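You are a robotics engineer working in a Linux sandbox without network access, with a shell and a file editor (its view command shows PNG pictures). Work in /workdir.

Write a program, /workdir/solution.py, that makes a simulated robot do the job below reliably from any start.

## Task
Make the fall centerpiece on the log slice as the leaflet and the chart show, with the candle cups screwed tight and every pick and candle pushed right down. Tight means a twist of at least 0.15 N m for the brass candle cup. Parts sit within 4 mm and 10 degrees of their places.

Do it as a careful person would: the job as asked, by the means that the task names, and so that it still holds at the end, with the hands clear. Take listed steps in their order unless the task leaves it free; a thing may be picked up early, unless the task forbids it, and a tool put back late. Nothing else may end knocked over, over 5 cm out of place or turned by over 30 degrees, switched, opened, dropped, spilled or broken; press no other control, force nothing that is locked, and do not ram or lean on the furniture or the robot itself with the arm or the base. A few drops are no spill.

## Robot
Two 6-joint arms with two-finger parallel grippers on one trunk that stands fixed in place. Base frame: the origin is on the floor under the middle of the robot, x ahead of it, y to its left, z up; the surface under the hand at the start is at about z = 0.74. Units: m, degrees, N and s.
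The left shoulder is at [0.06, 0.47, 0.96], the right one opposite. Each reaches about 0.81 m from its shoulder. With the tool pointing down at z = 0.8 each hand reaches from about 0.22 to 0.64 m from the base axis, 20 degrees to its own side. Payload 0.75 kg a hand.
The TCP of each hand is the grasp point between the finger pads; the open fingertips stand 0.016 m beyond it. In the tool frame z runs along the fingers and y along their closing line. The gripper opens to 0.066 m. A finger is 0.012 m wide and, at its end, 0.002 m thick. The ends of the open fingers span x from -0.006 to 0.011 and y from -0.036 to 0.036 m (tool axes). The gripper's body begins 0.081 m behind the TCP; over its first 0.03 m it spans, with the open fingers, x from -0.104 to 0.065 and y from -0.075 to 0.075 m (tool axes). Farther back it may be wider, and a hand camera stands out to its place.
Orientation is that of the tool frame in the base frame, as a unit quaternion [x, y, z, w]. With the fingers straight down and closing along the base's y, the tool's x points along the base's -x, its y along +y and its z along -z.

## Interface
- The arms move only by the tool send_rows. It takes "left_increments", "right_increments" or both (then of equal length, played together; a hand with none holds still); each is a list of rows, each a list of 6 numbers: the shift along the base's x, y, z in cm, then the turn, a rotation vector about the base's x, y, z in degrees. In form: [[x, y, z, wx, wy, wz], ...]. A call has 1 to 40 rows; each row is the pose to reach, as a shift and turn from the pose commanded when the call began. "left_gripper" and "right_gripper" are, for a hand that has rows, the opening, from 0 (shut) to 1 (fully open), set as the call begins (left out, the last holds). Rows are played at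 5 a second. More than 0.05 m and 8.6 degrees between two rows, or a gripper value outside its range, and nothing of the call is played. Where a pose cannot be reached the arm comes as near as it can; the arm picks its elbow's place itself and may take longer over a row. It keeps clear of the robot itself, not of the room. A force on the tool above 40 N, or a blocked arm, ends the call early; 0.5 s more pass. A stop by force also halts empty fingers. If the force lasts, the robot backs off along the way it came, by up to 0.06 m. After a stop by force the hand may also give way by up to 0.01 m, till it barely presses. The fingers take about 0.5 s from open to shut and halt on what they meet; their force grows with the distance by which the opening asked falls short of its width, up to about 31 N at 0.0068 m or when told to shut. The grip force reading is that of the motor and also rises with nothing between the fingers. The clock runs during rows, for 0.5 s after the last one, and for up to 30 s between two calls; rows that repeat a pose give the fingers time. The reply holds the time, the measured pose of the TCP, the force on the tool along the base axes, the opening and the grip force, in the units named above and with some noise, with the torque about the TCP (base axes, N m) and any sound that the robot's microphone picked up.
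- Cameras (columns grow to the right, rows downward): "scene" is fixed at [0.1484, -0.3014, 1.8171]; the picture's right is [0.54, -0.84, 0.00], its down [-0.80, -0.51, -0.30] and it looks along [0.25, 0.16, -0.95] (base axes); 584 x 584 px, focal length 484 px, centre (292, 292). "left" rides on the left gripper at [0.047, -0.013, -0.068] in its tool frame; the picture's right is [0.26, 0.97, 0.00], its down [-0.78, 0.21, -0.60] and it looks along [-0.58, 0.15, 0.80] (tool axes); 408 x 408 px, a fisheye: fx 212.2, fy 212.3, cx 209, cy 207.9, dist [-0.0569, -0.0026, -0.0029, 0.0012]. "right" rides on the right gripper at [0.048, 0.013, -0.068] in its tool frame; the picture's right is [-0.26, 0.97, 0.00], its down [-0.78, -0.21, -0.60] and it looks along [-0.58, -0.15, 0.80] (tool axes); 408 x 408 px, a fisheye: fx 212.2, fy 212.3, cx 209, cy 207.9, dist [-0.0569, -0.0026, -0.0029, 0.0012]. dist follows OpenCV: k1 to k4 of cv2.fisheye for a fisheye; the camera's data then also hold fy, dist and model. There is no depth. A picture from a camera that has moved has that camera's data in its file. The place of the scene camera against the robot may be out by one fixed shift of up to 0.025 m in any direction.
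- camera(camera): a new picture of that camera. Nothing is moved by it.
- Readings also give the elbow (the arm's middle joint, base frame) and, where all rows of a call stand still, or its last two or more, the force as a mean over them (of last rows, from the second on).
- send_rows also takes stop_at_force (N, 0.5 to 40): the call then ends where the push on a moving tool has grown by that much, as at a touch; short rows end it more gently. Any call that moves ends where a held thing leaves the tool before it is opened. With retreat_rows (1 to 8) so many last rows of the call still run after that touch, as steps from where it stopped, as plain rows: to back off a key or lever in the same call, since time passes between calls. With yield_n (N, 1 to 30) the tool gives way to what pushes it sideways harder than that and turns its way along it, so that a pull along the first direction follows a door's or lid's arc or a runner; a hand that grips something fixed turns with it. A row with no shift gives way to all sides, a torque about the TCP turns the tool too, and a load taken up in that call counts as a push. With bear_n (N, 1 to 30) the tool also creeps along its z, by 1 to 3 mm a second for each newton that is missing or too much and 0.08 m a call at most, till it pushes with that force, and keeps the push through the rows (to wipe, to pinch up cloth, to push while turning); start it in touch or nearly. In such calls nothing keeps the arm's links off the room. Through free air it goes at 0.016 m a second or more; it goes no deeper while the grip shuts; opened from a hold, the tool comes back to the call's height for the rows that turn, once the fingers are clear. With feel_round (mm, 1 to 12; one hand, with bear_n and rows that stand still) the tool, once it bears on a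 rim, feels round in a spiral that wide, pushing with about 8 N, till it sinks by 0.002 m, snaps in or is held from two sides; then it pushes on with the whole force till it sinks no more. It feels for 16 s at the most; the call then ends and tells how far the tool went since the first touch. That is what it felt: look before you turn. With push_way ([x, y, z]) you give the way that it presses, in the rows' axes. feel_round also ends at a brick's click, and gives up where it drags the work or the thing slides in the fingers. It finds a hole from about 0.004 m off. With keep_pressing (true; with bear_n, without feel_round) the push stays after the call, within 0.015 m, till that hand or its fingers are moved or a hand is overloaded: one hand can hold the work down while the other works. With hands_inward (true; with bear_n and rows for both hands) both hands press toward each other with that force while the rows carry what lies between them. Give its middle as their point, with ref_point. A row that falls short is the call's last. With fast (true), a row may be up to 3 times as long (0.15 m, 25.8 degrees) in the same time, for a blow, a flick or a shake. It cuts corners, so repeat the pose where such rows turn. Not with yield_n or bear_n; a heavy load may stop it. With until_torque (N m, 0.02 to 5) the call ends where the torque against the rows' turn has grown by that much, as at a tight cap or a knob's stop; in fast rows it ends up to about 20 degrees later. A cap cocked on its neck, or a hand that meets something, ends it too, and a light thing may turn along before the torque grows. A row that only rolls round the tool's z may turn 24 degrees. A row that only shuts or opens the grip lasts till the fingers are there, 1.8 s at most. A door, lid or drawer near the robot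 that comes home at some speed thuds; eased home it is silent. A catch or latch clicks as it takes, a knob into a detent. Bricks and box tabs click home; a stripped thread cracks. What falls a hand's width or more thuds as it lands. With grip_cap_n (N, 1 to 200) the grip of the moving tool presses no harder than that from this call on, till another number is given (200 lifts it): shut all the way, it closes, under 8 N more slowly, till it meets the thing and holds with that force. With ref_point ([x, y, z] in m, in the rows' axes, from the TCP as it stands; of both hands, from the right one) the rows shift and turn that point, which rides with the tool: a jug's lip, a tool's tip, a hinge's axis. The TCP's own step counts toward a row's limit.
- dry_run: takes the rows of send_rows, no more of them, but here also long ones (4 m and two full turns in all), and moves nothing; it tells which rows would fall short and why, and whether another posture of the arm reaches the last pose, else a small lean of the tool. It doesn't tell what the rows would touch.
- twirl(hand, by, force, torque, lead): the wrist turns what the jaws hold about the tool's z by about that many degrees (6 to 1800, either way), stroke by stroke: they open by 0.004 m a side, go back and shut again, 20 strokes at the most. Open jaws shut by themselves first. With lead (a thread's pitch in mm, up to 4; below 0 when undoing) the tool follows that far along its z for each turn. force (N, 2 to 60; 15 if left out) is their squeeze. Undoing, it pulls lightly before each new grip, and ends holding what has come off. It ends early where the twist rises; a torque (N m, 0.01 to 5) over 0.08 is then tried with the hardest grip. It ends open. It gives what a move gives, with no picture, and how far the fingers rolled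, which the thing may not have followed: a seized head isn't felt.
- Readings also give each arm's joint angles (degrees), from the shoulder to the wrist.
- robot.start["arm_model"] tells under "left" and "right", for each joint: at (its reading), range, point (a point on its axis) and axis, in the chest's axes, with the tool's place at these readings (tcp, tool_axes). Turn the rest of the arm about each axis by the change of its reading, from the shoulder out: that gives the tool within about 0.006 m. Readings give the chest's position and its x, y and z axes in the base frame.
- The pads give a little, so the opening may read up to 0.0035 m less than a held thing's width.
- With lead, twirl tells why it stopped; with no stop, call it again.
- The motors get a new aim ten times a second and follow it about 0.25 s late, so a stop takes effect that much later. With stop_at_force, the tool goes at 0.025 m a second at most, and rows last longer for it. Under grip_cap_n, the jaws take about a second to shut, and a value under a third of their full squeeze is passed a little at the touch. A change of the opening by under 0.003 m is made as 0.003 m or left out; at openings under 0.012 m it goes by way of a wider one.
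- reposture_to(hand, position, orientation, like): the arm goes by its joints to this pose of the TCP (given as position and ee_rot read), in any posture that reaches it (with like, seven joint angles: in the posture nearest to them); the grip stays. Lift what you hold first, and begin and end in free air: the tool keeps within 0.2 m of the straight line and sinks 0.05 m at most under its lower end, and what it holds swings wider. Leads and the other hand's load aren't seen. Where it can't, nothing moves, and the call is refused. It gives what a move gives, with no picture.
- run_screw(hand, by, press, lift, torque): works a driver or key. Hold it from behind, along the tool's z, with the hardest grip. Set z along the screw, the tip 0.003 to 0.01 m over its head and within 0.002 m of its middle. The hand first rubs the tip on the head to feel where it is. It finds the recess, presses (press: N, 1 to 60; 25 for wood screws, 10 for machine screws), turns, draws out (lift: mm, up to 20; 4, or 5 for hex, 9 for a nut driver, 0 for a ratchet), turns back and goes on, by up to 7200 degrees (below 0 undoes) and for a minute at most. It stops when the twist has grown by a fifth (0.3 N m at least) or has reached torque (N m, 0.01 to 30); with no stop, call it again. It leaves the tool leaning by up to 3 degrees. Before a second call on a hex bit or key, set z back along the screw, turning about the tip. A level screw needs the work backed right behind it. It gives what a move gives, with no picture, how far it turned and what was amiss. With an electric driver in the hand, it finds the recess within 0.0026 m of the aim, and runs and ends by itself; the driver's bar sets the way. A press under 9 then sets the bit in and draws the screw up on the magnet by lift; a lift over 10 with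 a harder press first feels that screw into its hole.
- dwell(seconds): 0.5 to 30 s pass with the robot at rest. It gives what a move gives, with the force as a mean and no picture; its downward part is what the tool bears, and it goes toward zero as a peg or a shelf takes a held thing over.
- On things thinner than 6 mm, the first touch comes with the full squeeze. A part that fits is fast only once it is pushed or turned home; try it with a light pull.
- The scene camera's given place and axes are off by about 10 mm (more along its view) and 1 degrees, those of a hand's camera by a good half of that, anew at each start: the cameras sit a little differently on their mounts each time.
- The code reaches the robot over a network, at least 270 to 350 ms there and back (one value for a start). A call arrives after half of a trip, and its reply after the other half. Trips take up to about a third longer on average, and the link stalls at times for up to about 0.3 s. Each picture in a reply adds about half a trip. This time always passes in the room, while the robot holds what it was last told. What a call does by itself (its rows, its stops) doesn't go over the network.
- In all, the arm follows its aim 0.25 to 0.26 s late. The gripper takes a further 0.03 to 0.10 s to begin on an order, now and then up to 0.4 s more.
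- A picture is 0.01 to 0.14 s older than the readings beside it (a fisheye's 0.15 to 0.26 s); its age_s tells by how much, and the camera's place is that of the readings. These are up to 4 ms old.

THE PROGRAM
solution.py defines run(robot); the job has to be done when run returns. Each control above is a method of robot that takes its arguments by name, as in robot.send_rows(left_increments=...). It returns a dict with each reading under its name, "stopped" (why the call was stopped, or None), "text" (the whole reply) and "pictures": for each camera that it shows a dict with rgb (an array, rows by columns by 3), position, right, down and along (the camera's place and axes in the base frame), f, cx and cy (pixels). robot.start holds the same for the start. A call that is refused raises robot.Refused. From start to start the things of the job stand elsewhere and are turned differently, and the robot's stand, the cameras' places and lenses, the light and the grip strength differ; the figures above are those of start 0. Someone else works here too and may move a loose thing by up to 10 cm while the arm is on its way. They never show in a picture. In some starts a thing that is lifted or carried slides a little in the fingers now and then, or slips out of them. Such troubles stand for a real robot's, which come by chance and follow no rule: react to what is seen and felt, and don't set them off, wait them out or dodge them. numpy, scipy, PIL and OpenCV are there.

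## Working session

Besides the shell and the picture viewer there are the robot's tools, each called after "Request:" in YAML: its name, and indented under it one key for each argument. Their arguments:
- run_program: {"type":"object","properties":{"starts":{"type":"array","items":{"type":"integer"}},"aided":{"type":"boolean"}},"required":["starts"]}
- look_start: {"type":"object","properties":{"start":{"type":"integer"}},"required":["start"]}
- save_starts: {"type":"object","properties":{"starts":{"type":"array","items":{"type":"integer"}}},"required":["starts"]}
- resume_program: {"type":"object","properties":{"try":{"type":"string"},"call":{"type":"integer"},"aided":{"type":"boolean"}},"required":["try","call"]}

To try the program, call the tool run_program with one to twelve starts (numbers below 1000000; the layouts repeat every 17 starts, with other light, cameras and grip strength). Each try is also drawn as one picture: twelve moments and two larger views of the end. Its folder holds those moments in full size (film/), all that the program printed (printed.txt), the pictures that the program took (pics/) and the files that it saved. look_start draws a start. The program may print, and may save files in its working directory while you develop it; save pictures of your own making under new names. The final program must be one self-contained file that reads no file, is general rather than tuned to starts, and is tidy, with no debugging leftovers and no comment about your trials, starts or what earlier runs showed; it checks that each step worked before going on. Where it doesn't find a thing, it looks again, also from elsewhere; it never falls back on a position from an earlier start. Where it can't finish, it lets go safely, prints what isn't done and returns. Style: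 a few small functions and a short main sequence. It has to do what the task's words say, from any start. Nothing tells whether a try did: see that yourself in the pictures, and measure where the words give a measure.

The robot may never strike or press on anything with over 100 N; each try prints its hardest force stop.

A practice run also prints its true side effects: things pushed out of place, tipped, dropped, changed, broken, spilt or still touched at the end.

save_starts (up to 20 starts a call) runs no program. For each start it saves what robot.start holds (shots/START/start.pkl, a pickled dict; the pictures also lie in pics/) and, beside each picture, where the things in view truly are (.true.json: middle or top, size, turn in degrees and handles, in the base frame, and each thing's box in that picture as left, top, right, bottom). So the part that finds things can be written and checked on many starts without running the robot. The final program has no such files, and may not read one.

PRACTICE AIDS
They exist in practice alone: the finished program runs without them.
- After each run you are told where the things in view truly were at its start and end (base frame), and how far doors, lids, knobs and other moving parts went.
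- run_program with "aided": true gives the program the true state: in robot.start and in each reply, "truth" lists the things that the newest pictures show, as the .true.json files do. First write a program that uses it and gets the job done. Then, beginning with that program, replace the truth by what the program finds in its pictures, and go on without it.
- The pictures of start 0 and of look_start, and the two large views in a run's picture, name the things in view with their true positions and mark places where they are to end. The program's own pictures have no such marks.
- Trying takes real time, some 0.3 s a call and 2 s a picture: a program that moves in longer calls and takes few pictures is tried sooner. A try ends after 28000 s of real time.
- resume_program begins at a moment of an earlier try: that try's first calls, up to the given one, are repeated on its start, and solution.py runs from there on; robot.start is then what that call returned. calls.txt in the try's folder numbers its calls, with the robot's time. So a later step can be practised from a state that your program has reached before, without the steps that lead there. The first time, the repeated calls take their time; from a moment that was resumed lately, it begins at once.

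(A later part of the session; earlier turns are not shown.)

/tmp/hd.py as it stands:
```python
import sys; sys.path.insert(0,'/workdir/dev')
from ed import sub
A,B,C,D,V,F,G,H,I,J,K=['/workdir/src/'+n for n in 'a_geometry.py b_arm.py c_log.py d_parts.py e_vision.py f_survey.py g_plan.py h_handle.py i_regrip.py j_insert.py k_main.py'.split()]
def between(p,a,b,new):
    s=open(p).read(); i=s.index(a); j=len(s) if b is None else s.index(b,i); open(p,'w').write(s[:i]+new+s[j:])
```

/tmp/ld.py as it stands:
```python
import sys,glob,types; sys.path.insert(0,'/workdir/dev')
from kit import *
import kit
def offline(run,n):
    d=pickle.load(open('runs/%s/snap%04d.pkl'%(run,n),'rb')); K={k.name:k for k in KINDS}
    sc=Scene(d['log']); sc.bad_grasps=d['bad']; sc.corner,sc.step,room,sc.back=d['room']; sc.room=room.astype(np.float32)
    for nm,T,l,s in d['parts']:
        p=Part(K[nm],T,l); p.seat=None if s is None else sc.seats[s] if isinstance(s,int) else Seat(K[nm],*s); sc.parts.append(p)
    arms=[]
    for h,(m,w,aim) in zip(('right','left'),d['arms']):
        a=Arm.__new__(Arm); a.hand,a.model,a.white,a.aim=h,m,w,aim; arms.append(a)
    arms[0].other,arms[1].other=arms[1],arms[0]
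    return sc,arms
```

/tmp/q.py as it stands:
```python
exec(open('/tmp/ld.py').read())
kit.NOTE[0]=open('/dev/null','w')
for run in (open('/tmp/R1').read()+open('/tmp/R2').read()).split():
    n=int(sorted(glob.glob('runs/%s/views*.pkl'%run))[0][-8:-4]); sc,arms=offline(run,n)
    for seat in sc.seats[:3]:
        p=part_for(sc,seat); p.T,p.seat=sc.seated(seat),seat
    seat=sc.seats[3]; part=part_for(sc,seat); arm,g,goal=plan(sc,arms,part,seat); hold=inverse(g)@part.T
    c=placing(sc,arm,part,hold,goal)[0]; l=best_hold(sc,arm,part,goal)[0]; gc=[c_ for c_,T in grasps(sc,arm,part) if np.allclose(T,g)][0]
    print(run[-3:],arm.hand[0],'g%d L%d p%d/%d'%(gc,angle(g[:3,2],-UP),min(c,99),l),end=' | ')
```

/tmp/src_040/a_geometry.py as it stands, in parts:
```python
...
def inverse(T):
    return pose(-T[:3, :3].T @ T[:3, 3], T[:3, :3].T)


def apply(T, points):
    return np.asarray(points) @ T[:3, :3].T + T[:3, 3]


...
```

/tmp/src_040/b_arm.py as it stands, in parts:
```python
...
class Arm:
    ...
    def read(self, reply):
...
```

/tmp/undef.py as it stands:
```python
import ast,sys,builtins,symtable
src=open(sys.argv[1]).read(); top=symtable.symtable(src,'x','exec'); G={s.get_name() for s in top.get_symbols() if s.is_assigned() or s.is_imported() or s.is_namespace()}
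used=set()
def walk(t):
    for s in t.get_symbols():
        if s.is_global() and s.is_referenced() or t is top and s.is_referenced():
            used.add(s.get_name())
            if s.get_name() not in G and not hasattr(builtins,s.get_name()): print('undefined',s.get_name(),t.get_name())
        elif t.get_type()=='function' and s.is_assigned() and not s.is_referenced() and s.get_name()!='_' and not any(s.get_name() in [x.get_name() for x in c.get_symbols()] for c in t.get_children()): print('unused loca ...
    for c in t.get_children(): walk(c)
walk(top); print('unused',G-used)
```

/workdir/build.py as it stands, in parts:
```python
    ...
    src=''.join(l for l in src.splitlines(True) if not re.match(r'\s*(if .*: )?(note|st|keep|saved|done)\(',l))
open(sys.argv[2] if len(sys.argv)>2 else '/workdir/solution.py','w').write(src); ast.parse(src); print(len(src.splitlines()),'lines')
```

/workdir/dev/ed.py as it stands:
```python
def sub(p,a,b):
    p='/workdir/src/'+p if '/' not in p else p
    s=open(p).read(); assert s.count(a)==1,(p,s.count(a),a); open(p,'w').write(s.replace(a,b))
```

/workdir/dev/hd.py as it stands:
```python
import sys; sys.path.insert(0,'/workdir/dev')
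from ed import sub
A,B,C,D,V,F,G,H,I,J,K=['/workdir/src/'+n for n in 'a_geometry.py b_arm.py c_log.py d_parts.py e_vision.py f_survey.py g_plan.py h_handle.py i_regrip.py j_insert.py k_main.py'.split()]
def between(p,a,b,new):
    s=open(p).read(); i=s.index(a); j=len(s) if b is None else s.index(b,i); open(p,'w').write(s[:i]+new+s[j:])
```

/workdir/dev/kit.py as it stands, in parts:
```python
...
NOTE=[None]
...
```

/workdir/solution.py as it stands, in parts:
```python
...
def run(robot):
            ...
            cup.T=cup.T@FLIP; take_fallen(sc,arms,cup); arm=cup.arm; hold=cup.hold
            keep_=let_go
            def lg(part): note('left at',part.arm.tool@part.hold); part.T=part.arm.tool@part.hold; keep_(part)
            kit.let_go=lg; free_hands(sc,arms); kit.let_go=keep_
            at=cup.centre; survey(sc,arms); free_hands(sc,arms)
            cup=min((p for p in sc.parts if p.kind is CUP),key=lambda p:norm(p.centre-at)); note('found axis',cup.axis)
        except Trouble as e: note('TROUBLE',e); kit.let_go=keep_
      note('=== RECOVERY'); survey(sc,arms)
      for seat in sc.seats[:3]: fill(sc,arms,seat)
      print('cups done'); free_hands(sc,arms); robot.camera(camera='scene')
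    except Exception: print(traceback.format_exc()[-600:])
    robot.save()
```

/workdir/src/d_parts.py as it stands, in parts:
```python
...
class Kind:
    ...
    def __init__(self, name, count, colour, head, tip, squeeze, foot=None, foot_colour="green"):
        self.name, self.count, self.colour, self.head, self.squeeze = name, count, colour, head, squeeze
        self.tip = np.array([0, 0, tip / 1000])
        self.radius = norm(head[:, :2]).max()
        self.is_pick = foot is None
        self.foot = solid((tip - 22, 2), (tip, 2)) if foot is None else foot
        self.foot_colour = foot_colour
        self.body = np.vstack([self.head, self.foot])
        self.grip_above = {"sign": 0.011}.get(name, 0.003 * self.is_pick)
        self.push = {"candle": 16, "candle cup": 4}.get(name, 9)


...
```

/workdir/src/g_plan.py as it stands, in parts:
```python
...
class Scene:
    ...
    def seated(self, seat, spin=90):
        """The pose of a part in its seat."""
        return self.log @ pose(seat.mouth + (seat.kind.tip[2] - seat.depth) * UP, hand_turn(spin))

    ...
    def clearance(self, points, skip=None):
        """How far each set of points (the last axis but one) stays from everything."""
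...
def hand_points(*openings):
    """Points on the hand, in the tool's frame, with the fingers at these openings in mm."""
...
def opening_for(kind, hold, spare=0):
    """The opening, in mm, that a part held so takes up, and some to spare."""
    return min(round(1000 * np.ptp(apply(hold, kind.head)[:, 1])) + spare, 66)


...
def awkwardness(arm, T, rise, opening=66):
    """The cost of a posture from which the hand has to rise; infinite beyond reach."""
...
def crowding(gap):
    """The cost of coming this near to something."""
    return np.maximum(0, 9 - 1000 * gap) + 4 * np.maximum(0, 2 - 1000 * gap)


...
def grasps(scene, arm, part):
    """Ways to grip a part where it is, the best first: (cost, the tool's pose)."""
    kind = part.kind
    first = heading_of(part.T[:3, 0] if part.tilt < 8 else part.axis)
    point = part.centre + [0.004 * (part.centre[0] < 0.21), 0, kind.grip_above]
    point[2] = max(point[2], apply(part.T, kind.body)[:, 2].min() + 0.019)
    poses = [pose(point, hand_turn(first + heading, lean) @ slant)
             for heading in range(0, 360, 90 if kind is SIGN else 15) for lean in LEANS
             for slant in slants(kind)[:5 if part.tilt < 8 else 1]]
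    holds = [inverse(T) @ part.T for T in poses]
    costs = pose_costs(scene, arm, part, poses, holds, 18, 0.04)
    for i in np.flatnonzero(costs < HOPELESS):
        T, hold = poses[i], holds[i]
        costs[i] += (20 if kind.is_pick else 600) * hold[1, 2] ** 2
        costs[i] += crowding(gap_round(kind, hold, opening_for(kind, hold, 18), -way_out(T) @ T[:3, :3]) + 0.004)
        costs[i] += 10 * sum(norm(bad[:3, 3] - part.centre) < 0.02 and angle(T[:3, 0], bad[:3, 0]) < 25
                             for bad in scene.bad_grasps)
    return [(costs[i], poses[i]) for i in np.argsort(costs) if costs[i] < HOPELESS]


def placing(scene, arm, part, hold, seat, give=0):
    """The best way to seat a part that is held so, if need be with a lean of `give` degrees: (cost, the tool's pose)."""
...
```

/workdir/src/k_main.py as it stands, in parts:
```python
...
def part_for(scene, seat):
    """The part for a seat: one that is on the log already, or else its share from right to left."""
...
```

```bash
cd /workdir; sed -i 's/{"sign": 0.011}/{"sign": 0.014}/' src/d_parts.py; python3 /tmp/q.py; tail -1 /tmp/p1b.txt | cut -c1-300; python3 /tmp/undef.py <(cat src/*.py) 2>&1 | grep -v 'unused local' | head
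```

```text
119 l g1 L15 p1/1 | 120 l g10 L25 p5/2 | 121 l g0 L0 p99/1 | 122 l g0 L7 p0/0 | 123 l g8 L25 p99/3 | 124 l g0 L0 p0/0 | 125 l g0 L0 p0/0 | 126 l g0 L7 p0/0 | 127 l g1 L15 p3/2 | 128 l g4 L7 p0/0 | 129 l g12 L25 p2/2 | 130 l g0 L7 p0/0 | 131 l g5 L15 p1/0 | 132 l g3 L15 p99/8 | 133 l g4 L15 p1/1 | 134 l g0 L7 p0/0 | 118 l g1 L15 p1/1 | 146 l g10 L25 p6/2 | 127: n19 cupR g6 L21 p2, pkinR g0 L0 p99/0, pkinL g5 L32 p5, roseR g3 L7 p99/0 s14, roseL g13 L7 p99/2 s43, ngeaLh g0 L7 p0, ngeaR g3 L26 p5 s-9, ndleL g7 L42 p8, cpu 44
undefined note play
undefined extra play
undefined note calibrate
undefined note fit_solids
undefined note plan
undefined note sight_holes
undefined note displacement
undefined st reach_for
undefined st take
undefined note take
```

```bash
cd /workdir; cat > /tmp/q2.py <<'E'
exec(open('/tmp/ld.py').read())
kit.NOTE[0]=open('/dev/null','w')
for run in ('040_start146','036_start121'):
    n=int(sorted(glob.glob('runs/%s/views*.pkl'%run))[0][-8:-4]); sc,arms=offline(run,n)
    for seat in sc.seats[:3]:
        p=part_for(sc,seat); p.T,p.seat=sc.seated(seat),seat
    seat=sc.seats[3]; part=part_for(sc,seat); arm=arms[1]
    for c,T in grasps(sc,arm,part)[:14]:
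        hold=inverse(T)@part.T; P=hand_points(24,6); g=np.array([sc.clearance(apply(T,p)[None,None],part)[0] for p in P])
        print(run[-3:],'g%.1f'%c,'aw%.1f'%awkwardness(arm,T,0.04,24),T[:3,2].round(2),T[:3,0].round(2),'p%.0f'%min(99,placing(sc,arm,part,hold,seat)[0]),'gap %.1f at'%(1000*g.min()),(1000*P[g.argmin()]).round(),(1000*apply(T,P[g.argmin()])).round())
E
python3 /tmp/q2.py
```

```text
146 g7.2 aw2.1 [ 0.36 -0.01 -0.93] [-0.93  0.02 -0.36] p99 gap 21.4 at [-22. -78. -78.] [617. 135. 888.]
146 g7.6 aw2.2 [ 0.26 -0.01 -0.97] [ 0.97 -0.02  0.26] p99 gap 21.2 at [  0.  78. -78.] [605. 135. 882.]
146 g8.6 aw2.6 [ 0.24 -0.   -0.97] [-0.97  0.02 -0.24] p99 gap 20.7 at [  0. -78. -78.] [606. 135. 883.]
146 g10.0 aw2.5 [ 0.42 -0.01 -0.91] [ 0.91 -0.02  0.42] p7 gap 22.0 at [ 22.  78. -78.] [612. 135. 887.]
146 g13.2 aw2.7 [ 0.45 -0.01 -0.89] [-0.89  0.02 -0.45] p6 gap 21.7 at [-27.  40. -45.] [631. 252. 859.]
146 g15.5 aw6.6 [-0.01 -0.42 -0.91] [-0.02 -0.91  0.42] p3 gap 1.6 at [-38.  10. -83.] [618. 282. 866.]
146 g15.7 aw9.1 [ 0.67 -0.01 -0.74] [-0.74  0.02 -0.67] p8 gap 3.4 at [ 65.   0. -70.] [531. 214. 816.]
146 g17.8 aw6.9 [-0.01 -0.57 -0.82] [-0.02 -0.82  0.57] p5 gap 1.2 at [-22.   9. -78.] [619. 275. 858.]
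146 g18.6 aw5.8 [ 0.6  -0.01 -0.8 ] [-0.8   0.02 -0.6 ] p7 gap 9.2 at [ 65.   0. -70.] [532. 214. 824.]
146 g20.1 aw4.5 [ 0.57 -0.01 -0.82] [ 0.82 -0.02  0.57] p6 gap 16.7 at [-115.   10.  -98.] [476. 206. 821.]
146 g20.4 aw3.7 [ 0.53 -0.01 -0.85] [-0.85  0.02 -0.53] p6 gap 16.0 at [ 65.   0. -70.] [534. 214. 832.]
146 g41.9 aw6.5 [-0.01 -0.53 -0.85] [ 0.02  0.85 -0.53] p4 gap -3.7 at [ 30.   0. -85.] [628. 283. 863.]
146 g42.7 aw13.9 [ 0.77 -0.02 -0.64] [-0.64  0.01 -0.77] p11 gap -2.2 at [ 48.   0. -70.] [542. 214. 815.]
146 g48.7 aw7.3 [-0.01 -0.6  -0.8 ] [ 0.02  0.8  -0.6 ] p5 gap -4.9 at [ 30.   0. -85.] [628. 288. 857.]
121 g0.3 aw0.0 [-0.  0. -1.] [ 0.02 -1.   -0.  ] p99 gap 8.7 at [ 65.   0. -70.] [473. 106. 875.]
121 g0.7 aw0.7 [-0.    0.12 -0.99] [-0.02  0.99  0.12] p99 gap 18.3 at [ 65.   0. -70.] [471. 227. 882.]
121 g0.7 aw0.7 [ 0.   -0.12 -0.99] [ 0.02 -0.99  0.12] p99 gap 19.4 at [ 65.   0. -70.] [473. 115. 882.]
121 g0.8 aw0.0 [ 0. -0. -1.] [-0.02  1.   -0.  ] p99 gap 8.2 at [ 65.   0. -70.] [471. 236. 875.]
121 g1.5 aw1.5 [ 0.   -0.26 -0.97] [ 0.02 -0.97  0.26] p99 gap 12.8 at [-38.  10. -83.] [461. 229. 875.]
121 g1.5 aw1.5 [-0.    0.26 -0.97] [-0.02  0.97  0.26] p99 gap 13.5 at [-38. -10. -83.] [463. 113. 875.]
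121 g5.3 aw1.4 [-0.24 -0.   -0.97] [ 0.97  0.02 -0.24] p99 gap 18.9 at [-22.  78. -78.] [471.  93. 886.]
121 g6.6 aw1.5 [ 0.26  0.   -0.97] [0.97 0.02 0.26] p99 gap 18.7 at [  0.  78. -78.] [453.  93. 880.]
121 g7.0 aw1.4 [ 0.24  0.   -0.97] [-0.97 -0.02 -0.24] p99 gap 18.2 at [  0. -78. -78.] [454.  93. 880.]
121 g7.4 aw2.1 [ 0.36  0.01 -0.93] [-0.93 -0.02 -0.36] p99 gap 18.9 at [-22. -78. -78.] [466.  93. 886.]
121 g8.3 aw0.7 [-0.12 -0.   -0.99] [ 0.99  0.02 -0.12] p99 gap 17.4 at [  0. -78. -78.] [480. 249. 882.]
121 g8.9 aw2.1 [-0.36 -0.01 -0.93] [ 0.93  0.02 -0.36] p99 gap 14.0 at [ 65.  32. -70.] [558. 140. 847.]
121 g10.1 aw2.5 [ 0.42  0.01 -0.91] [0.91 0.01 0.42] p99 gap 19.5 at [ 22.  78. -78.] [460.  93. 885.]
121 g12.2 aw0.7 [ 0.12  0.   -0.99] [0.99 0.02 0.12] p99 gap 16.1 at [  0.  78. -78.] [464.  93. 882.]
```

```bash
cd /workdir; for r in runs/03[3-8]_* runs/040_*; do [ -f $r/notes.txt ] && awk -v r=${r##*/} '/^plan sign/{f=1} f&&/gripped/{match($0,/ w [0-9.]+/); w=substr($0,RSTART+3,RLENGTH-3); match($0,/tilt [0-9]+/); printf "%s w%s %s", r, w, substr($0,RSTART,RLENGTH)} f&&/poke/{p++} f&&/regrip/{g++} f&&/DONE/{printf " pokes %d regrips %d | ", p, g; exit}' $r/notes.txt; done
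```

```text
033_start103 w0.005 tilt 24033_start105 w0.0049 tilt 7 pokes 3 regrips 0 | 033_start106 w0.057 tilt 20 pokes 1 regrips 1 | 033_start107 w0.0048 tilt 6 pokes 1 regrips 0 | 033_start108 w0.0048 tilt 7 pokes 1 regrips 0 | 033_start109 w0.005 tilt 7 pokes 1 regrips 0 | 033_start110 w0.005 tilt 15 pokes 1 regrips 0 | 033_start113 w0.0051 tilt 0 pokes 2 regrips 0 | 036_start114 w0.005 tilt 14 pokes 1 regrips 0 | 036_start116 w0.0049 tilt 14 pokes 1 regrips 0 | 036_start118 w0.0049 tilt 15 pokes 1 regrips 0 | 036_start119 w0.0049 tilt 7 pokes 18 regrips 0 | 036_start120 w0.0048 tilt 24 pokes 2 regrips 0 | 036_start121 w0.0049 tilt 7 pokes 1 regrips 1 | 036_start123 w0.0569 tilt 25 pokes 1 regrips 1 | 036_start124 w0.0049 tilt 6 pokes 3 regrips 0 | 036_start129 w0.0048 tilt 24 pokes 1 regrips 0 | 036_start130 w0.0048 tilt 7 pokes 1 regrips 0 | 040_start122 w0.0051 tilt 7 pokes 1 regrips 0 | 040_start125 w0.0048 tilt 7 pokes 1 regrips 0 | 040_start126 w0.0048 tilt 7 pokes 1 regrips 0 | 040_start127 w0.005 tilt 15 pokes 1 regrips 0 | 040_start128 w0.0048 tilt 6 pokes 3 regrips 0 | 040_start131 w0.0047 tilt 15 pokes 1 regrips 0 | 040_start132 w0.0048 tilt 14 pokes 24 regrips 1 | 040_start133 w0.0049 tilt 24 pokes 1 regrips 0 | 040_start134 w0.0048 tilt 7 pokes 2 regrips 0 | 040_start146 w0.0049 tilt 25 pokes 8 regrips 0 | 
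```

```bash
cd /workdir; cat > /tmp/e4.py <<'E'
exec(open('/workdir/dev/hd.py').read())
sub(G,'''* hold[1, 2] ** 2
        costs[i] += crowding(gap_round''','''* hold[1, 2] ** 2 + 6 * (opening_for(kind, hold) > 55)
        costs[i] += crowding(gap_round''')
E
python3 /tmp/e4.py; python3 /tmp/q.py; cp solution.py /tmp/exp_cups.py; python3 - <<'E'
s=open('/workdir/solution.py').read()
s=s.replace("for seat in sc.seats[:3]: fill","for seat in sc.seats[:4]: fill")
open('/workdir/solution.py','w').write(s)
E
```

```text
119 l g1 L15 p1/1 | 120 l g13 L35 p4/2 | 121 l g0 L0 p99/1 | 122 l g0 L7 p0/0 | 123 l g14 L25 p99/3 | 124 l g0 L0 p0/0 | 125 l g0 L0 p0/0 | 126 l g0 L7 p0/0 | 127 l g1 L15 p3/2 | 128 l g4 L7 p0/0 | 129 l g12 L25 p2/2 | 130 l g0 L7 p0/0 | 131 l g5 L15 p1/0 | 132 l g3 L15 p99/8 | 133 l g4 L15 p1/1 | 134 l g0 L7 p0/0 | 118 l g1 L15 p1/1 | 146 l g15 L25 p2/2 | 
```

Request:
run_program:
  starts: [122,125,126,127,128,131,133,146]
  aided: true

```text
start 122: the program ran to its end; ended at 3589 s after 1750 calls; force stops 0; side effects: none; picture: runs/041_start122/film.png
truly, at the start (base frame, m): drilled log slice middle [0.375, -0.057, 0.76], turned -90.0 degrees; green hydrangea pick middle [0.45, -0.298, 0.783], turned -90.0 degrees; orange pumpkin pick middle [0.45, -0.37, 0.782], turned -43.0 degrees; red rose pick middle [0.448, -0.442, 0.777], turned 4.0 degrees; pine cone pick middle [0.377, -0.296, 0.787], turned 51.0 degrees; orange pumpkin pick middle [0.375, -0.473, 0.774], turned 161.0 degrees; white rose pick middle [0.38, -0.371, 0.777], turned 145.0 degrees; white rose pick middle [0.38, 0.148, 0.777], turned -168.0 degrees; orange pumpkin pick middle [0.45, 0.292, 0.782], turned -121.0 degrees; pine cone pick middle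 [0.45, 0.147, 0.787], turned -74.0 degrees; red rose pick middle [0.313, 0.332, 0.753], turned -69.0 degrees; orange pumpkin pick middle [0.378, 0.22, 0.782], turned 20.0 degrees; green hydrangea pick middle [0.45, 0.22, 0.783], turned 67.0 degrees; little chalk sign middle [0.521, 0.22, 0.782], turned -90.0 degrees; yellow taper candle middle [0.522, -0.37, 0.807], turned -90.0 degrees; yellow taper candle middle [0.522, 0.148, 0.807], turned -90.0 degrees
truly, at the end (base frame, m): drilled log slice middle [0.373, -0.058, 0.76], turned -91.0 degrees; green hydrangea pick middle [0.45, -0.298, 0.783], turned -90.0 degrees; orange pumpkin pick middle [0.45, -0.37, 0.782], turned -43.0 degrees; red rose pick middle [0.448, -0.442, 0.777], turned 4.0 degrees; pine cone pick middle [0.377, -0.296, 0.787], turned 51.0 degrees; orange pumpkin pick middle [0.406, -0.499, 0.757], turned 140.0 degrees; white rose pick middle [0.381, -0.371, 0.777], turned 145.0 degrees; white rose pick middle [0.38, 0.148, 0.777], turned -168.0 degrees; orange pumpkin pick middle [0.45, 0.292, 0.782], turned -121.0 degrees; pine cone pick middle [0.45, 0.147, 0.787], turned -74.0 degrees; red rose pick middle [0.313, 0.332, 0.753], turned -69.0 degrees; orange pumpkin pick middle [0.378, 0.22, 0.782], turned 20.0 degrees; green hydrangea pick middle [0.45, 0.22, 0.783], turned 67.0 degrees; little chalk sign middle [0.253, -0.056, 0.786], turned -91.0 degrees; yellow taper candle middle [0.522, -0.37, 0.807], turned -90.0 degrees; yellow taper candle middle [0.522, 0.148, 0.807], turned -90.0 degrees
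Looking again, as a candle cup has to be stood up.
Looking again, as a candle cup has to be stood up.
Looking again, as the fingers met something beside the candle cup.
Looking again, as a candle cup has to be stood up.
Looking again, as a candle cup has to be stood up.
Looking again, as a candle cup has to be stood up.
Looking again, as a candle cup has to be stood up.
Looking again, as a candle cup has to be stood up.
cups done

start 125: the program ran to its end; ended at 97 s after 38 calls; force stops 0; side effects: none; picture: runs/041_start125/film.png
truly, at the start (base frame, m): drilled log slice middle [0.382, -0.018, 0.76], turned -94.0 degrees; green hydrangea pick middle [0.4, -0.248, 0.783], turned -90.0 degrees; orange pumpkin pick middle [0.4, -0.32, 0.782], turned -43.0 degrees; red rose pick middle [0.424, -0.451, 0.753], turned -59.0 degrees; pine cone pick middle [0.327, -0.246, 0.787], turned 51.0 degrees; orange pumpkin pick middle [0.328, -0.392, 0.782], turned 98.0 degrees; white rose pick middle [0.33, -0.321, 0.777], turned 145.0 degrees; white rose pick middle [0.33, 0.198, 0.777], turned -168.0 degrees; orange pumpkin pick middle [0.427, 0.398, 0.774], turned -166.0 degrees; pine cone pick middle [0.4, 0.197, 0.787], turned -74.0 degrees; red rose pick middle [0.339, 0.382, 0.769], turned 164.0 degrees; orange pumpkin pick middle [0.328, 0.27, 0.782], turned 20.0 degrees; green hydrangea pick middle [0.4, 0.27, 0.783], turned 67.0 degrees; little chalk sign middle [0.471, 0.27, 0.782], turned -90.0 degrees; yellow taper candle middle [0.472, -0.32, 0.807], turned -90.0 degrees; yellow taper candle middle [0.472, 0.198, 0.807], turned -90.0 degrees
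truly, at the end (base frame, m): drilled log slice middle [0.382, -0.018, 0.76], turned -94.0 degrees; green hydrangea pick middle [0.4, -0.248, 0.783], turned -90.0 degrees; orange pumpkin pick middle [0.4, -0.32, 0.782], turned -43.0 degrees; red rose pick middle [0.424, -0.451, 0.753], turned -59.0 degrees; pine cone pick middle [0.327, -0.246, 0.787], turned 51.0 degrees; orange pumpkin pick middle [0.328, -0.392, 0.782], turned 98.0 degrees; white rose pick middle [0.33, -0.321, 0.777], turned 145.0 degrees; white rose pick middle [0.33, 0.198, 0.777], turned -168.0 degrees; orange pumpkin pick middle [0.427, 0.398, 0.774], turned -166.0 degrees; pine cone pick middle [0.4, 0.197, 0.787], turned -74.0 degrees; red rose pick middle [0.339, 0.382, 0.769], turned 164.0 degrees; orange pumpkin pick middle [0.328, 0.27, 0.782], turned 20.0 degrees; green hydrangea pick middle [0.4, 0.27, 0.783], turned 67.0 degrees; little chalk sign middle [0.471, 0.27, 0.782], turned -90.0 degrees; yellow taper candle middle [0.472, -0.32, 0.807], turned -90.0 degrees; yellow taper candle middle [0.472, 0.198, 0.807], turned -90.0 degrees
.py", line 92, in take
    hold = reach_for(scene, arm, part, grasp)
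  File "/workdir/src/h_handle.py", line 78, in reach_for
    raise Trouble("the %s is not where it was" % part.kind.name)
kit.Trouble: the candle cup is not where it was

During handling of the above exception, another exception occurred:

Traceback (most recent call last):
  File "solution.py", line 32, in run
    except Trouble as e: note('TROUBLE',e); kit.let_go=keep_
                                                       ^^^^^
UnboundLocalError: cannot access local variable 'keep_' where it is not associated with a value

start 126: the program ran to its end; ended at 2193 s after 1162 calls; force stops 0; side effects: cp cup1 on the floor; cp cup3 on the floor; picture: runs/041_start126/film.png
truly, at the start (base frame, m): drilled log slice middle [0.43, 0.032, 0.76], turned -92.0 degrees; green hydrangea pick middle [0.5, -0.198, 0.783], turned -90.0 degrees; orange pumpkin pick middle [0.5, -0.27, 0.782], turned -43.0 degrees; red rose pick middle [0.549, -0.391, 0.766], turned -21.0 degrees; pine cone pick middle [0.427, -0.196, 0.787], turned 51.0 degrees; orange pumpkin pick middle [0.346, -0.523, 0.764], turned 96.0 degrees; white rose pick middle [0.43, -0.271, 0.777], turned 145.0 degrees; white rose pick middle [0.43, 0.248, 0.777], turned -168.0 degrees; orange pumpkin pick middle [0.51, 0.428, 0.774], turned 148.0 degrees; pine cone pick middle [0.5, 0.247, 0.787], turned -74.0 degrees; red rose pick middle [0.426, 0.393, 0.777], turned -27.0 degrees; orange pumpkin pick middle [0.428, 0.32, 0.782], turned 20.0 degrees; green hydrangea pick middle [0.5, 0.32, 0.783], turned 67.0 degrees; little chalk sign middle [0.571, 0.32, 0.782], turned -90.0 degrees; yellow taper candle middle [0.572, -0.27, 0.807], turned -90.0 degrees; yellow taper candle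 middle [0.572, 0.248, 0.807], turned -90.0 degrees
truly, at the end (base frame, m): drilled log slice middle [0.43, 0.032, 0.76], turned -92.0 degrees; green hydrangea pick middle [0.5, -0.198, 0.783], turned -90.0 degrees; orange pumpkin pick middle [0.5, -0.27, 0.782], turned -43.0 degrees; red rose pick middle [0.549, -0.391, 0.766], turned -21.0 degrees; pine cone pick middle [0.427, -0.196, 0.787], turned 51.0 degrees; orange pumpkin pick middle [0.346, -0.523, 0.764], turned 96.0 degrees; white rose pick middle [0.43, -0.271, 0.777], turned 145.0 degrees; white rose pick middle [0.43, 0.248, 0.777], turned -168.0 degrees; orange pumpkin pick middle [0.51, 0.428, 0.774], turned 148.0 degrees; pine cone pick middle [0.5, 0.247, 0.787], turned -74.0 degrees; red rose pick middle [0.426, 0.393, 0.777], turned -27.0 degrees; orange pumpkin pick middle [0.428, 0.32, 0.782], turned 20.0 degrees; green hydrangea pick middle [0.5, 0.32, 0.783], turned 67.0 degrees; little chalk sign middle [0.571, 0.32, 0.782], turned -90.0 degrees; yellow taper candle middle [0.572, -0.27, 0.807], turned -90.0 degrees; yellow taper candle middle [0.572, 0.248, 0.807], turned -90.0 degrees
Looking again, as the fingers met something beside the candle cup.
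Looking again, as a candle cup has to be stood up.
Looking again, as a candle cup is not to be seen.
Looking again, as a candle cup is not to be seen.
Looking again, as a candle cup is not to be seen.
Looking again, as a candle cup is not to be seen.
Looking again, as a candle cup is not to be seen.
Looking again, as a candle cup is not to be seen.
Looking again, as a candle cup is not to be seen.
Looking again, as a candle cup is not to be seen.
Looking again, as a candle cup is not to be seen.
Looking again, as a candle cup is not to be seen.
Traceback (most recent call last):
  File "solution.py", line 34, in run
    for seat in sc.seats[:4]: fill(sc,arms,seat)
                              ~~~~^^^^^^^^^^^^^^
  File "/workdir/src/k_main.py", line 95, in fill
    raise Trouble("a %s could not be put in its place" % seat.kind.name)
kit.Trouble: a candle cup could not be put in its place

start 127: the program ran to its end; ended at 4846 s after 2674 calls; force stops 0; side effects: none; picture: runs/041_start127/film.png
truly, at the start (base frame, m): drilled log slice middle [0.454, -0.096, 0.76], turned -90.0 degrees; green hydrangea pick middle [0.5, -0.298, 0.783], turned -90.0 degrees; orange pumpkin pick middle [0.5, -0.37, 0.782], turned -43.0 degrees; red rose pick middle [0.555, -0.528, 0.753], turned -9.0 degrees; pine cone pick middle [0.427, -0.297, 0.787], turned 51.0 degrees; orange pumpkin pick middle [0.364, -0.331, 0.764], turned 135.0 degrees; white rose pick middle [0.429, -0.371, 0.777], turned 145.0 degrees; white rose pick middle [0.43, 0.148, 0.777], turned -168.0 degrees; orange pumpkin pick middle [0.611, 0.356, 0.774], turned -40.0 degrees; pine cone pick middle [0.501, 0.147, 0.787], turned -74.0 degrees; red rose pick middle [0.406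, 0.355, 0.752], turned 106.0 degrees; orange pumpkin pick middle [0.428, 0.22, 0.782], turned 20.0 degrees; green hydrangea pick middle [0.5, 0.22, 0.783], turned 67.0 degrees; little chalk sign middle [0.571, 0.22, 0.782], turned -90.0 degrees; yellow taper candle middle [0.572, -0.37, 0.807], turned -90.0 degrees; yellow taper candle middle [0.572, 0.148, 0.807], turned -90.0 degrees
truly, at the end (base frame, m): drilled log slice middle [0.454, -0.097, 0.76], turned -90.0 degrees; green hydrangea pick middle [0.5, -0.298, 0.783], turned -90.0 degrees; orange pumpkin pick middle [0.5, -0.37, 0.782], turned -43.0 degrees; red rose pick middle [0.555, -0.528, 0.753], turned -9.0 degrees; pine cone pick middle [0.427, -0.297, 0.787], turned 51.0 degrees; orange pumpkin pick middle [0.364, -0.331, 0.764], turned 135.0 degrees; white rose pick middle [0.429, -0.371, 0.777], turned 145.0 degrees; white rose pick middle [0.43, 0.148, 0.777], turned -168.0 degrees; pine cone pick middle [0.501, 0.147, 0.787], turned -74.0 degrees; red rose pick middle [0.406, 0.355, 0.752], turned 106.0 degrees; orange pumpkin pick middle [0.428, 0.22, 0.782], turned 20.0 degrees; green hydrangea pick middle [0.5, 0.22, 0.783], turned 67.0 degrees; little chalk sign middle [0.333, -0.096, 0.786], turned -90.0 degrees; yellow taper candle middle [0.572, -0.37, 0.807], turned -90.0 degrees; yellow taper candle middle [0.572, 0.148, 0.807], turned -90.0 degrees; yellow taper candle middle [0.572, 0.292, 0.807], turned -90.0 degrees
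Looking again, as a candle cup has to be stood up.
Looking again, as a candle cup has to be stood up.
Looking again, as a candle cup has to be stood up.
Looking again, as the candle cup does not go into its place.
Looking again, as the candle cup did not come up with the hand.
cups done

start 128: the program ran to its end; ended at 5100 s after 2831 calls; force stops 0; side effects: none; picture: runs/041_start128/film.png
truly, at the start (base frame, m): drilled log slice middle [0.491, -0.022, 0.76], turned -94.0 degrees; green hydrangea pick middle [0.55, -0.248, 0.783], turned -90.0 degrees; orange pumpkin pick middle [0.55, -0.32, 0.782], turned -43.0 degrees; red rose pick middle [0.607, -0.454, 0.753], turned -93.0 degrees; pine cone pick middle [0.477, -0.247, 0.787], turned 51.0 degrees; orange pumpkin pick middle [0.439, -0.405, 0.774], turned -39.0 degrees; white rose pick middle [0.479, -0.321, 0.777], turned 145.0 degrees; white rose pick middle [0.48, 0.198, 0.777], turned -168.0 degrees; orange pumpkin pick middle [0.606, 0.424, 0.774], turned 160.0 degrees; pine cone pick middle [0.551, 0.197, 0.787], turned -74.0 degrees; red rose pick middle [0.4, 0.378, 0.753], turned 57.0 degrees; orange pumpkin pick middle [0.478, 0.27, 0.782], turned 20.0 degrees; green hydrangea pick middle [0.55, 0.27, 0.783], turned 67.0 degrees; little chalk sign middle [0.621, 0.27, 0.782], turned -90.0 degrees; yellow taper candle middle [0.622, -0.32, 0.807], turned -90.0 degrees; yellow taper candle middle [0.622, 0.198, 0.807], turned -90.0 degrees
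truly, at the end (base frame, m): drilled log slice middle [0.49, -0.023, 0.76], turned -94.0 degrees; green hydrangea pick middle [0.55, -0.248, 0.783], turned -90.0 degrees; orange pumpkin pick middle [0.55, -0.32, 0.782], turned -43.0 degrees; red rose pick middle [0.607, -0.454, 0.753], turned -93.0 degrees; pine cone pick middle [0.477, -0.247, 0.787], turned 51.0 degrees; orange pumpkin pick middle [0.439, -0.405, 0.774], turned -39.0 degrees; white rose pick middle [0.479, -0.321, 0.777], turned 145.0 degrees; white rose pick middle [0.48, 0.198, 0.777], turned -168.0 degrees; orange pumpkin pick middle [0.606, 0.424, 0.774], turned 160.0 degrees; pine cone pick middle [0.551, 0.197, 0.787], turned -74.0 degrees; red rose pick middle [0.4, 0.378, 0.753], turned 57.0 degrees; orange pumpkin pick middle [0.478, 0.27, 0.782], turned 20.0 degrees; green hydrangea pick middle [0.55, 0.27, 0.783], turned 67.0 degrees; little chalk sign middle [0.621, 0.27, 0.782], turned -90.0 degrees; yellow taper candle middle [0.622, -0.32, 0.807], turned -90.0 degrees; yellow taper candle middle [0.622, 0.198, 0.807], turned -90.0 degrees
Looking again, as a fallen candle cup is out of reach.
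Looking again, as the candle cup does not go into its place.
Looking again, as the fingers met something beside the candle cup.
Looking again, as the fingers met something beside the candle cup.
Looking again, as the fingers met something beside the candle cup.
Looking again, as the fingers met something beside the candle cup.
Looking again, as the fingers met something beside the candle cup.
Looking again, as the fingers met something beside the candle cup.
Looking again, as the fingers met something beside the candle cup.
Looking again, as the fingers met something beside the candle cup.
Looking again, as the fingers met something beside the candle cup.
Looking again, as the fingers met something beside the candle cup.
Traceback (most recent call last):
  File "solution.py", line 34, in run
    for seat in sc.seats[:4]: fill(sc,arms,seat)
                              ~~~~^^^^^^^^^^^^^^
  File "/workdir/src/k_main.py", line 95, in fill
    raise Trouble("a %s could not be put in its place" % seat.kind.name)
kit.Trouble: a candle cup could not be put in its place

start 131: the program ran to its end; ended at 1751 s after 934 calls; force stops 0; side effects: cp cup1 on the floor; picture: runs/041_start131/film.png
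truly, at the start (base frame, m): drilled log slice middle [0.486, -0.033, 0.76], turned -96.0 degrees; green hydrangea pick middle [0.55, -0.248, 0.783], turned -90.0 degrees; orange pumpkin pick middle [0.55, -0.32, 0.782], turned -43.0 degrees; red rose pick middle [0.586, -0.451, 0.753], turned -117.0 degrees; pine cone pick middle [0.477, -0.246, 0.787], turned 51.0 degrees; orange pumpkin pick middle [0.478, -0.392, 0.782], turned 98.0 degrees; white rose pick middle [0.48, -0.321, 0.777], turned 145.0 degrees; white rose pick middle [0.48, 0.198, 0.777], turned -168.0 degrees; orange pumpkin pick middle [0.554, 0.401, 0.774], turned -114.0 degrees; pine cone pick middle [0.55, 0.197, 0.787], turned -74.0 degrees; red rose pick middle [0.458, 0.398, 0.754], turned 156.0 degrees; orange pumpkin pick middle [0.478, 0.27, 0.782], turned 20.0 degrees; green hydrangea pick middle [0.55, 0.27, 0.783], turned 67.0 degrees; little chalk sign middle [0.621, 0.27, 0.782], turned -90.0 degrees; yellow taper candle middle [0.622, -0.32, 0.807], turned -90.0 degrees; yellow taper candle middle [0.622, 0.198, 0.807], turned -90.0 degrees
truly, at the end (base frame, m): drilled log slice middle [0.485, -0.033, 0.76], turned -96.0 degrees; green hydrangea pick middle [0.55, -0.248, 0.783], turned -90.0 degrees; orange pumpkin pick middle [0.55, -0.32, 0.782], turned -43.0 degrees; red rose pick middle [0.586, -0.451, 0.753], turned -117.0 degrees; pine cone pick middle [0.477, -0.246, 0.787], turned 51.0 degrees; orange pumpkin pick middle [0.478, -0.392, 0.782], turned 98.0 degrees; white rose pick middle [0.48, -0.321, 0.777], turned 145.0 degrees; white rose pick middle [0.48, 0.198, 0.777], turned -168.0 degrees; orange pumpkin pick middle [0.554, 0.401, 0.774], turned -114.0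 degrees; pine cone pick middle [0.55, 0.197, 0.787], turned -74.0 degrees; red rose pick middle [0.458, 0.398, 0.754], turned 156.0 degrees; orange pumpkin pick middle [0.478, 0.27, 0.782], turned 20.0 degrees; green hydrangea pick middle [0.55, 0.27, 0.783], turned 67.0 degrees; little chalk sign middle [0.621, 0.27, 0.782], turned -90.0 degrees; yellow taper candle middle [0.622, -0.32, 0.807], turned -90.0 degrees; yellow taper candle middle [0.622, 0.198, 0.807], turned -90.0 degrees
Looking again, as a candle cup is not to be seen.
Looking again, as a candle cup is not to be seen.
Looking again, as a candle cup is not to be seen.
Looking again, as a candle cup is not to be seen.
Looking again, as a candle cup is not to be seen.
Looking again, as a candle cup is not to be seen.
Looking again, as a candle cup is not to be seen.
Looking again, as a candle cup is not to be seen.
Looking again, as a candle cup is not to be seen.
Looking again, as a candle cup is not to be seen.
Traceback (most recent call last):
  File "solution.py", line 34, in run
    for seat in sc.seats[:4]: fill(sc,arms,seat)
                              ~~~~^^^^^^^^^^^^^^
  File "/workdir/src/k_main.py", line 95, in fill
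    raise Trouble("a %s could not be put in its place" % seat.kind.name)
kit.Trouble: a candle cup could not be put in its place

start 133: the program ran to its end; ended at 2581 s after 1399 calls; force stops 0; side effects: cp cup3 on the floor; cp cup1 was dropped, not set down; cp cup3 was dropped, not set down; picture: runs/041_start133/film.png
truly, at the start (base frame, m): drilled log slice middle [0.461, -0.077, 0.76], turned -89.0 degrees; green hydrangea pick middle [0.55, -0.298, 0.783], turned -90.0 degrees; orange pumpkin pick middle [0.55, -0.37, 0.782], turned -43.0 degrees; red rose pick middle [0.613, -0.575, 0.753], turned -119.0 degrees; pine cone pick middle [0.477, -0.296, 0.787], turned 51.0 degrees; orange pumpkin pick middle [0.475, -0.493, 0.774], turned -123.0 degrees; white rose pick middle [0.48, -0.371, 0.777], turned 145.0 degrees; white rose pick middle [0.444, 0.152, 0.769], turned -89.0 degrees; orange pumpkin pick middle [0.549, 0.368, 0.774], turned 15.0 degrees; pine cone pick middle [0.55, 0.147, 0.787], turned -74.0 degrees; red rose pick middle [0.363, 0.342, 0.753], turned 53.0 degrees; orange pumpkin pick middle [0.425, 0.22, 0.774], turned 28.0 degrees; green hydrangea pick middle [0.55, 0.22, 0.783], turned 67.0 degrees; little chalk sign middle [0.621, 0.22, 0.782], turned -90.0 degrees; yellow taper candle middle [0.622, -0.37, 0.807], turned -90.0 degrees; yellow taper candle middle [0.622, 0.148, 0.807], turned -90.0 degrees
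truly, at the end (base frame, m): drilled log slice middle [0.46, -0.079, 0.76], turned -89.0 degrees; green hydrangea pick middle [0.55, -0.298, 0.783], turned -90.0 degrees; orange pumpkin pick middle [0.55, -0.37, 0.782], turned -43.0 degrees; red rose pick middle [0.613, -0.575, 0.753], turned -119.0 degrees; pine cone pick middle [0.477, -0.296, 0.787], turned 51.0 degrees; orange pumpkin pick middle [0.475, -0.493, 0.774], turned -123.0 degrees; white rose pick middle [0.48, -0.371, 0.777], turned 145.0 degrees; white rose pick middle [0.444, 0.152, 0.769], turned -89.0 degrees; orange pumpkin pick middle [0.549, 0.368, 0.774], turned 15.0 degrees; pine cone pick middle [0.55, 0.147, 0.787], turned -74.0 degrees; red rose pick middle [0.363, 0.342, 0.753], turned 53.0 degrees; orange pumpkin pick middle [0.425, 0.22, 0.774], turned 28.0 degrees; green hydrangea pick middle [0.55, 0.22, 0.783], turned 67.0 degrees; little chalk sign middle [0.621, 0.22, 0.782], turned -90.0 degrees; yellow taper candle middle [0.622, -0.37, 0.807], turned -90.0 degrees; yellow taper candle middle [0.622, 0.148, 0.807], turned -90.0 degrees
Looking again, as a candle cup has to be stood up.
Looking again, as the fingers met something beside the candle cup.
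Looking again, as a candle cup has to be stood up.
Looking again, as the candle cup is not where it was.
Looking again, as a candle cup is not to be seen.
Looking again, as a candle cup is not to be seen.
Looking again, as a candle cup is not to be seen.
Looking again, as a candle cup is not to be seen.
Looking again, as a candle cup is not to be seen.
Looking again, as a candle cup is not to be seen.
Looking again, as a candle cup is not to be seen.
Looking again, as a candle cup is not to be seen.
Looking again, as a candle cup is not to be seen.
Looking again, as a candle cup is not to be seen.
Traceback (most recent call last):
  File "solution.py", line 34, in run
    for seat in sc.seats[:4]: fill(sc,arms,seat)
                              ~~~~^^^^^^^^^^^^^^
  File "/workdir/src/k_main.py", line 95, in fill
    raise Trouble("a %s could not be put in its place" % seat.kind.name)
kit.Trouble: a candle cup could not be put in its place

start 146: the program ran to its end; ended at 2445 s after 1227 calls; force stops 1, the hardest at 46 N; side effects: cp cup3 on the floor; picture: runs/041_start146/film.png
truly, at the start (base frame, m): drilled log slice middle [0.484, -0.074, 0.76], turned -89.0 degrees; green hydrangea pick middle [0.55, -0.298, 0.783], turned -90.0 degrees; orange pumpkin pick middle [0.55, -0.37, 0.782], turned -43.0 degrees; red rose pick middle [0.622, -0.535, 0.753], turned 64.0 degrees; pine cone pick middle [0.43, -0.235, 0.769], turned 124.0 degrees; orange pumpkin pick middle [0.463, -0.475, 0.774], turned -105.0 degrees; white rose pick middle [0.479, -0.371, 0.777], turned 145.0 degrees; white rose pick middle [0.48, 0.148, 0.777], turned -168.0 degrees; orange pumpkin pick middle [0.559, 0.326, 0.774], turned -152.0 degrees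; pine cone pick middle [0.551, 0.147, 0.787], turned -74.0 degrees; red rose pick middle [0.476, 0.293, 0.777], turned -27.0 degrees; orange pumpkin pick middle [0.478, 0.22, 0.782], turned 20.0 degrees; green hydrangea pick middle [0.55, 0.22, 0.783], turned 67.0 degrees; little chalk sign middle [0.621, 0.22, 0.782], turned -90.0 degrees; yellow taper candle middle [0.622, -0.37, 0.807], turned -90.0 degrees; yellow taper candle middle [0.622, 0.148, 0.807], turned -90.0 degrees
truly, at the end (base frame, m): drilled log slice middle [0.482, -0.076, 0.76], turned -89.0 degrees; green hydrangea pick middle [0.55, -0.298, 0.783], turned -90.0 degrees; orange pumpkin pick middle [0.55, -0.37, 0.782], turned -43.0 degrees; red rose pick middle [0.622, -0.535, 0.753], turned 64.0 degrees; pine cone pick middle [0.429, -0.235, 0.769], turned 124.0 degrees; orange pumpkin pick middle [0.463, -0.475, 0.774], turned -105.0 degrees; white rose pick middle [0.479, -0.371, 0.777], turned 145.0 degrees; orange pumpkin pick middle [0.559, 0.326, 0.774], turned -152.0 degrees; green hydrangea pick middle [0.55, 0.22, 0.783], turned 67.0 degrees; yellow taper candle middle [0.622, -0.37, 0.807], turned -90.0 degrees; yellow taper candle middle [0.622, 0.148, 0.807], turned -90.0 degrees; brass candle cup middle [0.462, -0.112, 0.789], turned 95.0 degrees; brass candle cup middle [0.524, -0.075, 0.789], turned 63.0 degrees; brass candle cup middle [0.323, 0.356, 0.014], turned -167.0 degrees; red tape gun middle [0.532, 0.506, 0.769], turned 11.0 degrees; flameless pillar candle middle [0.455, -0.625, 0.778], turned -90.0 degrees
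Looking again, as the fingers met something beside the candle cup.
Looking again, as a candle cup has to be stood up.
Looking again, as a candle cup is not to be seen.
Looking again, as a candle cup is not to be seen.
Looking again, as a candle cup is not to be seen.
Looking again, as a candle cup is not to be seen.
Looking again, as a candle cup is not to be seen.
Looking again, as a candle cup is not to be seen.
Looking again, as a candle cup is not to be seen.
Looking again, as a candle cup is not to be seen.
Looking again, as a candle cup is not to be seen.
Looking again, as a candle cup is not to be seen.
Traceback (most recent call last):
  File "solution.py", line 34, in run
    for seat in sc.seats[:4]: fill(sc,arms,seat)
                              ~~~~^^^^^^^^^^^^^^
  File "/workdir/src/k_main.py", line 95, in fill
    raise Trouble("a %s could not be put in its place" % seat.kind.name)
kit.Trouble: a candle cup could not be put in its place
```

```bash
cd /workdir; cat > /tmp/fc.py <<'E'
import sys,re
for l in open('/workdir/runs/%s/notes.txt'%sys.argv[1]):
    l=l.rstrip()
    if l.startswith('survey'): print('survey',' '.join(w for w in l.split() if w.startswith('can') and int(re.findall(r',(\d+)\)',w)[0])<815))
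    elif re.search('fallen|set down|TROUBLE|dropped|===|found axis|DONE|plan|  met|  down|stopped|gripped',l): print(re.sub(r' Tq \[[^\]]*\]','',l)[:130])
E
python3 /tmp/fc.py 041_start122
```

```text
  gripped p [ 265.7 -241.9  762.5] tilt 0.8 F [1.2 0.  3. ] w 0.0275 26.0
dropped [ 0.3  -0.16  0.93]
  gripped p [298.1 208.  763.3] tilt 0.3 F [0.1 0.3 3.8] w 0.0273 26.9
dropped [0.33 0.1  0.95]
fallen right 34.272108195866394 179.99988540334746 -0.8480480961564258
  gripped p [ 286.5 -309.   758.4] tilt 31.6 F [-0.6 -0.7 -0.7] w 0.0268 15.0
set down True 147.58047908967976 148.05378036034946 [ 0.2906 -0.551   0.76  ] [ 0.0023 -0.8505 -0.526 ]
  down p [ 290.8 -551.1  777.3] tilt 58.3 F [-4.  -1.8 15.1] w 0.0268 15.1
survey can:87(196,201,750)t179 can:82(305,-106,780)t105 can:75(290,-547,748)t93
found axis [ 0.0078 -0.9985  0.0546]
fallen right 9.376630160860621 86.87259620880349 0.5753964961298057
  met p [ 290.6 -557.7  758.6] tilt 32.4 F [-2.4  0.4 11.2] w 0.0473 0.6
TROUBLE the fingers met something beside the candle cup
=== RECOVERY
survey can:87(196,201,750)t179 can:81(290,-548,747)t97 can:79(304,-108,785)t100
fallen right 13.040860595946203 100.10163122631128 0.6414277899099328
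  gripped p [ 305.5 -107.9  789.2] tilt 50.4 F [-1.7 -1.5  4.6] w 0.0271 14.9
TROUBLE a candle cup has to be stood up
set down False 20.91942531042931 20.91942531042931 [ 0.2905 -0.4753  0.7618] [-0.0054 -0.7663 -0.6424]
  down p [ 290.4 -475.9  761.8] tilt 50.3 F [-1.8 -0.4  6.2] w 0.0271 15.0
survey can:92(196,201,750)t179 can:80(290,-560,750)t89 can:78(290,-483,750)t179
fallen right 34.272108195866394 179.99988540334746 -0.8480480961564261
  gripped p [ 292.  -483.8  758.1] tilt 31.5 F [-3.4 -1.5  7.8] w 0.0277 15.5
TROUBLE a candle cup has to be stood up
set down True 150.78198197325858 152.34109186675582 [ 0.2903 -0.4254  0.76  ] [-0.0005 -0.8528 -0.5222]
  down p [ 290.5 -425.5  778.7] tilt 59.1 F [-3.4 -2.5  7.3] w 0.0277 14.9
survey can:90(196,202,750)t179 can:82(290,-561,747)t80 can:80(293,-435,750)t84
fallen right 9.407616267724649 84.99067535988874 0.6019449896541021
  met p [ 294.3 -433.7  757.9] tilt 32.1 F [-2.5 -1.  14.1] w 0.0471 0.5
TROUBLE the fingers met something beside the candle cup
survey can:86(196,201,750)t179 can:81(293,-434,750)t90 can:81(290,-547,750)t93
fallen right 9.197772430898443 90.21790607765764 0.5704569142580893
  gripped p [ 293.9 -434.5  754. ] tilt 34.9 F [-2.4 -1.5  5.9] w 0.0271 15.4
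TROUBLE a candle cup has to be stood up
set down False 14.823078820947412 22.97616719909723 [ 0.2903 -0.4257  0.7625] [ 0.0032 -0.8237 -0.567 ]
  down p [ 290.3 -425.4  761.7] tilt 55.9 F [-1.9 -1.2  4.6] w 0.0271 15.5
survey can:90(196,201,750)t179 can:83(291,-427,763)t0 can:76(289,-547,750)t90
plan candle cup right  [1.6 inf]
  gripped p [ 291.2 -427.   762.4] tilt 7.2 F [ 1.  -0.3  5.9] w 0.0275 25.4
   [763 stopped: stopped in row 19 (right hand): the torque grew by the amount asked; the commanded pose is now the measured one]
  stroke to 1080 twist -0.10 p [421.6 -52.7 796.8] tilt 0.6 F [1.4 1.5 4.2] w 0.0268 26.5 stopped in row 19 (right hand): the torq
  DONE candle cup [422. -51. 795.] None
fallen right 9.37075904091541 90.12142268596418 0.571839181622391
  gripped p [ 291.8 -545.9  754.6] tilt 35.5 F [-0.2  0.4  3. ] w 0.0271 15.2
TROUBLE a candle cup has to be stood up
set down False 14.098401395901389 16.119253954705634 [ 0.2898 -0.5262  0.7634] [ 0.0063  0.8133 -0.5818]
  down p [ 289.3 -525.5  764.3] tilt 54.8 F [-2.8  0.4  6.7] w 0.0271 15.2
survey can*:83(422,-51,795)t0 can:90(196,201,750)t179 can:80(290,-523,763)t0
plan candle cup right  [1.5 inf]
  gripped p [ 290.6 -523.7  762.1] tilt 7.1 F [-0.4 -0.8  2.8] w 0.0275 26.6
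   [1228 stopped: stopped in row 25 (right hand): the torque grew by the amount asked; the commanded pose is now the measured one]
  stroke to 1080 twist -0.22 p [357.1 -89.1 797.9] tilt 7.1 F [0.4 0.5 0.6] w 0.0275 25.9 stopped in row 25 (right hand): the torq
  DONE candle cup [356. -90. 795.] None
fallen left 34.97576016537215 179.99988540334746 -0.848048096156426
  gripped p [200.  202.  759.1] tilt 32.3 F [-0.4  1.4  3.2] w 0.0271 15.3
TROUBLE a candle cup has to be stood up
set down True 142.86390665070815 144.8639064346413 [0.3632 0.4221 0.76  ] [ 0.0094 -0.8464 -0.5324]
  down p [363.5 422.6 784. ] tilt 57.9 F [-1.9 -0.1  6. ] w 0.0271 14.8
survey can*:83(420,-52,795)t0 can*:80(356,-89,795)t0 can:84(363,415,748)t95
fallen left 36.58923855317898 95.54505922875931 -0.09662853412441261
  gripped p [360.1 414.8 755. ] tilt 0.4 F [-6.7  1.9 17.1] w 0.0257 14.7
TROUBLE a candle cup has to be stood up
set down True 7.639642510383004 9.664924418670356 [0.3884 0.3971 0.7605] [-0.0004 -0.0958 -0.9954]
  down p [388.4 396.4 755.2] tilt 5.8 F [-1.3 -0.1  7.8] w 0.0255 14.3
survey can*:83(421,-53,795)t0 can*:80(356,-90,795)t0 can:83(388,393,752)t86
fallen left 6.960800016540831 86.10408105217108 0.5863146577667026
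  gripped p [385.6 395.7 757.4] tilt 32.2 F [-5.3  0.1 14.9] w 0.0271 15.3
TROUBLE a candle cup has to be stood up
set down False 73.56148044909243 73.56148044909244 [0.4137 0.3969 0.7627] [ 0.5725  0.5758 -0.5837]
  down p [414.  396.6 768. ] tilt 54.3 F [-4.4  4.3 10.6] w 0.0271 14.9
survey can*:83(421,-52,795)t0 can*:80(356,-89,795)t0 can:80(418,400,763)t0
plan candle cup left  [inf  0.]
  gripped p [416.7 399.5 761.8] tilt 0.2 F [-1.4 -0.8  2.4] w 0.0275 26.0
   [1675 stopped: stopped in row 35 (left hand): the torque grew by the amount asked; the commanded pose is now the measured one]
  stroke to 1068 twist -0.21 p [357.6 -15.2 796.4] tilt 0.2 F [-1.   0.6  0.7] w 0.0268 25.8 stopped in row 35 (left hand): the to
  DONE candle cup [358. -15. 795.] None
plan sign left  [inf 1.4]
  gripped p [522.6 230.5 801.3] tilt 7.2 F [0.5 0.3 0.8] w 0.0051 26.1
  DONE sign [258. -51. 796.] ([0.253, -0.056, 0.786], 0, [0.752, 0.819])
```

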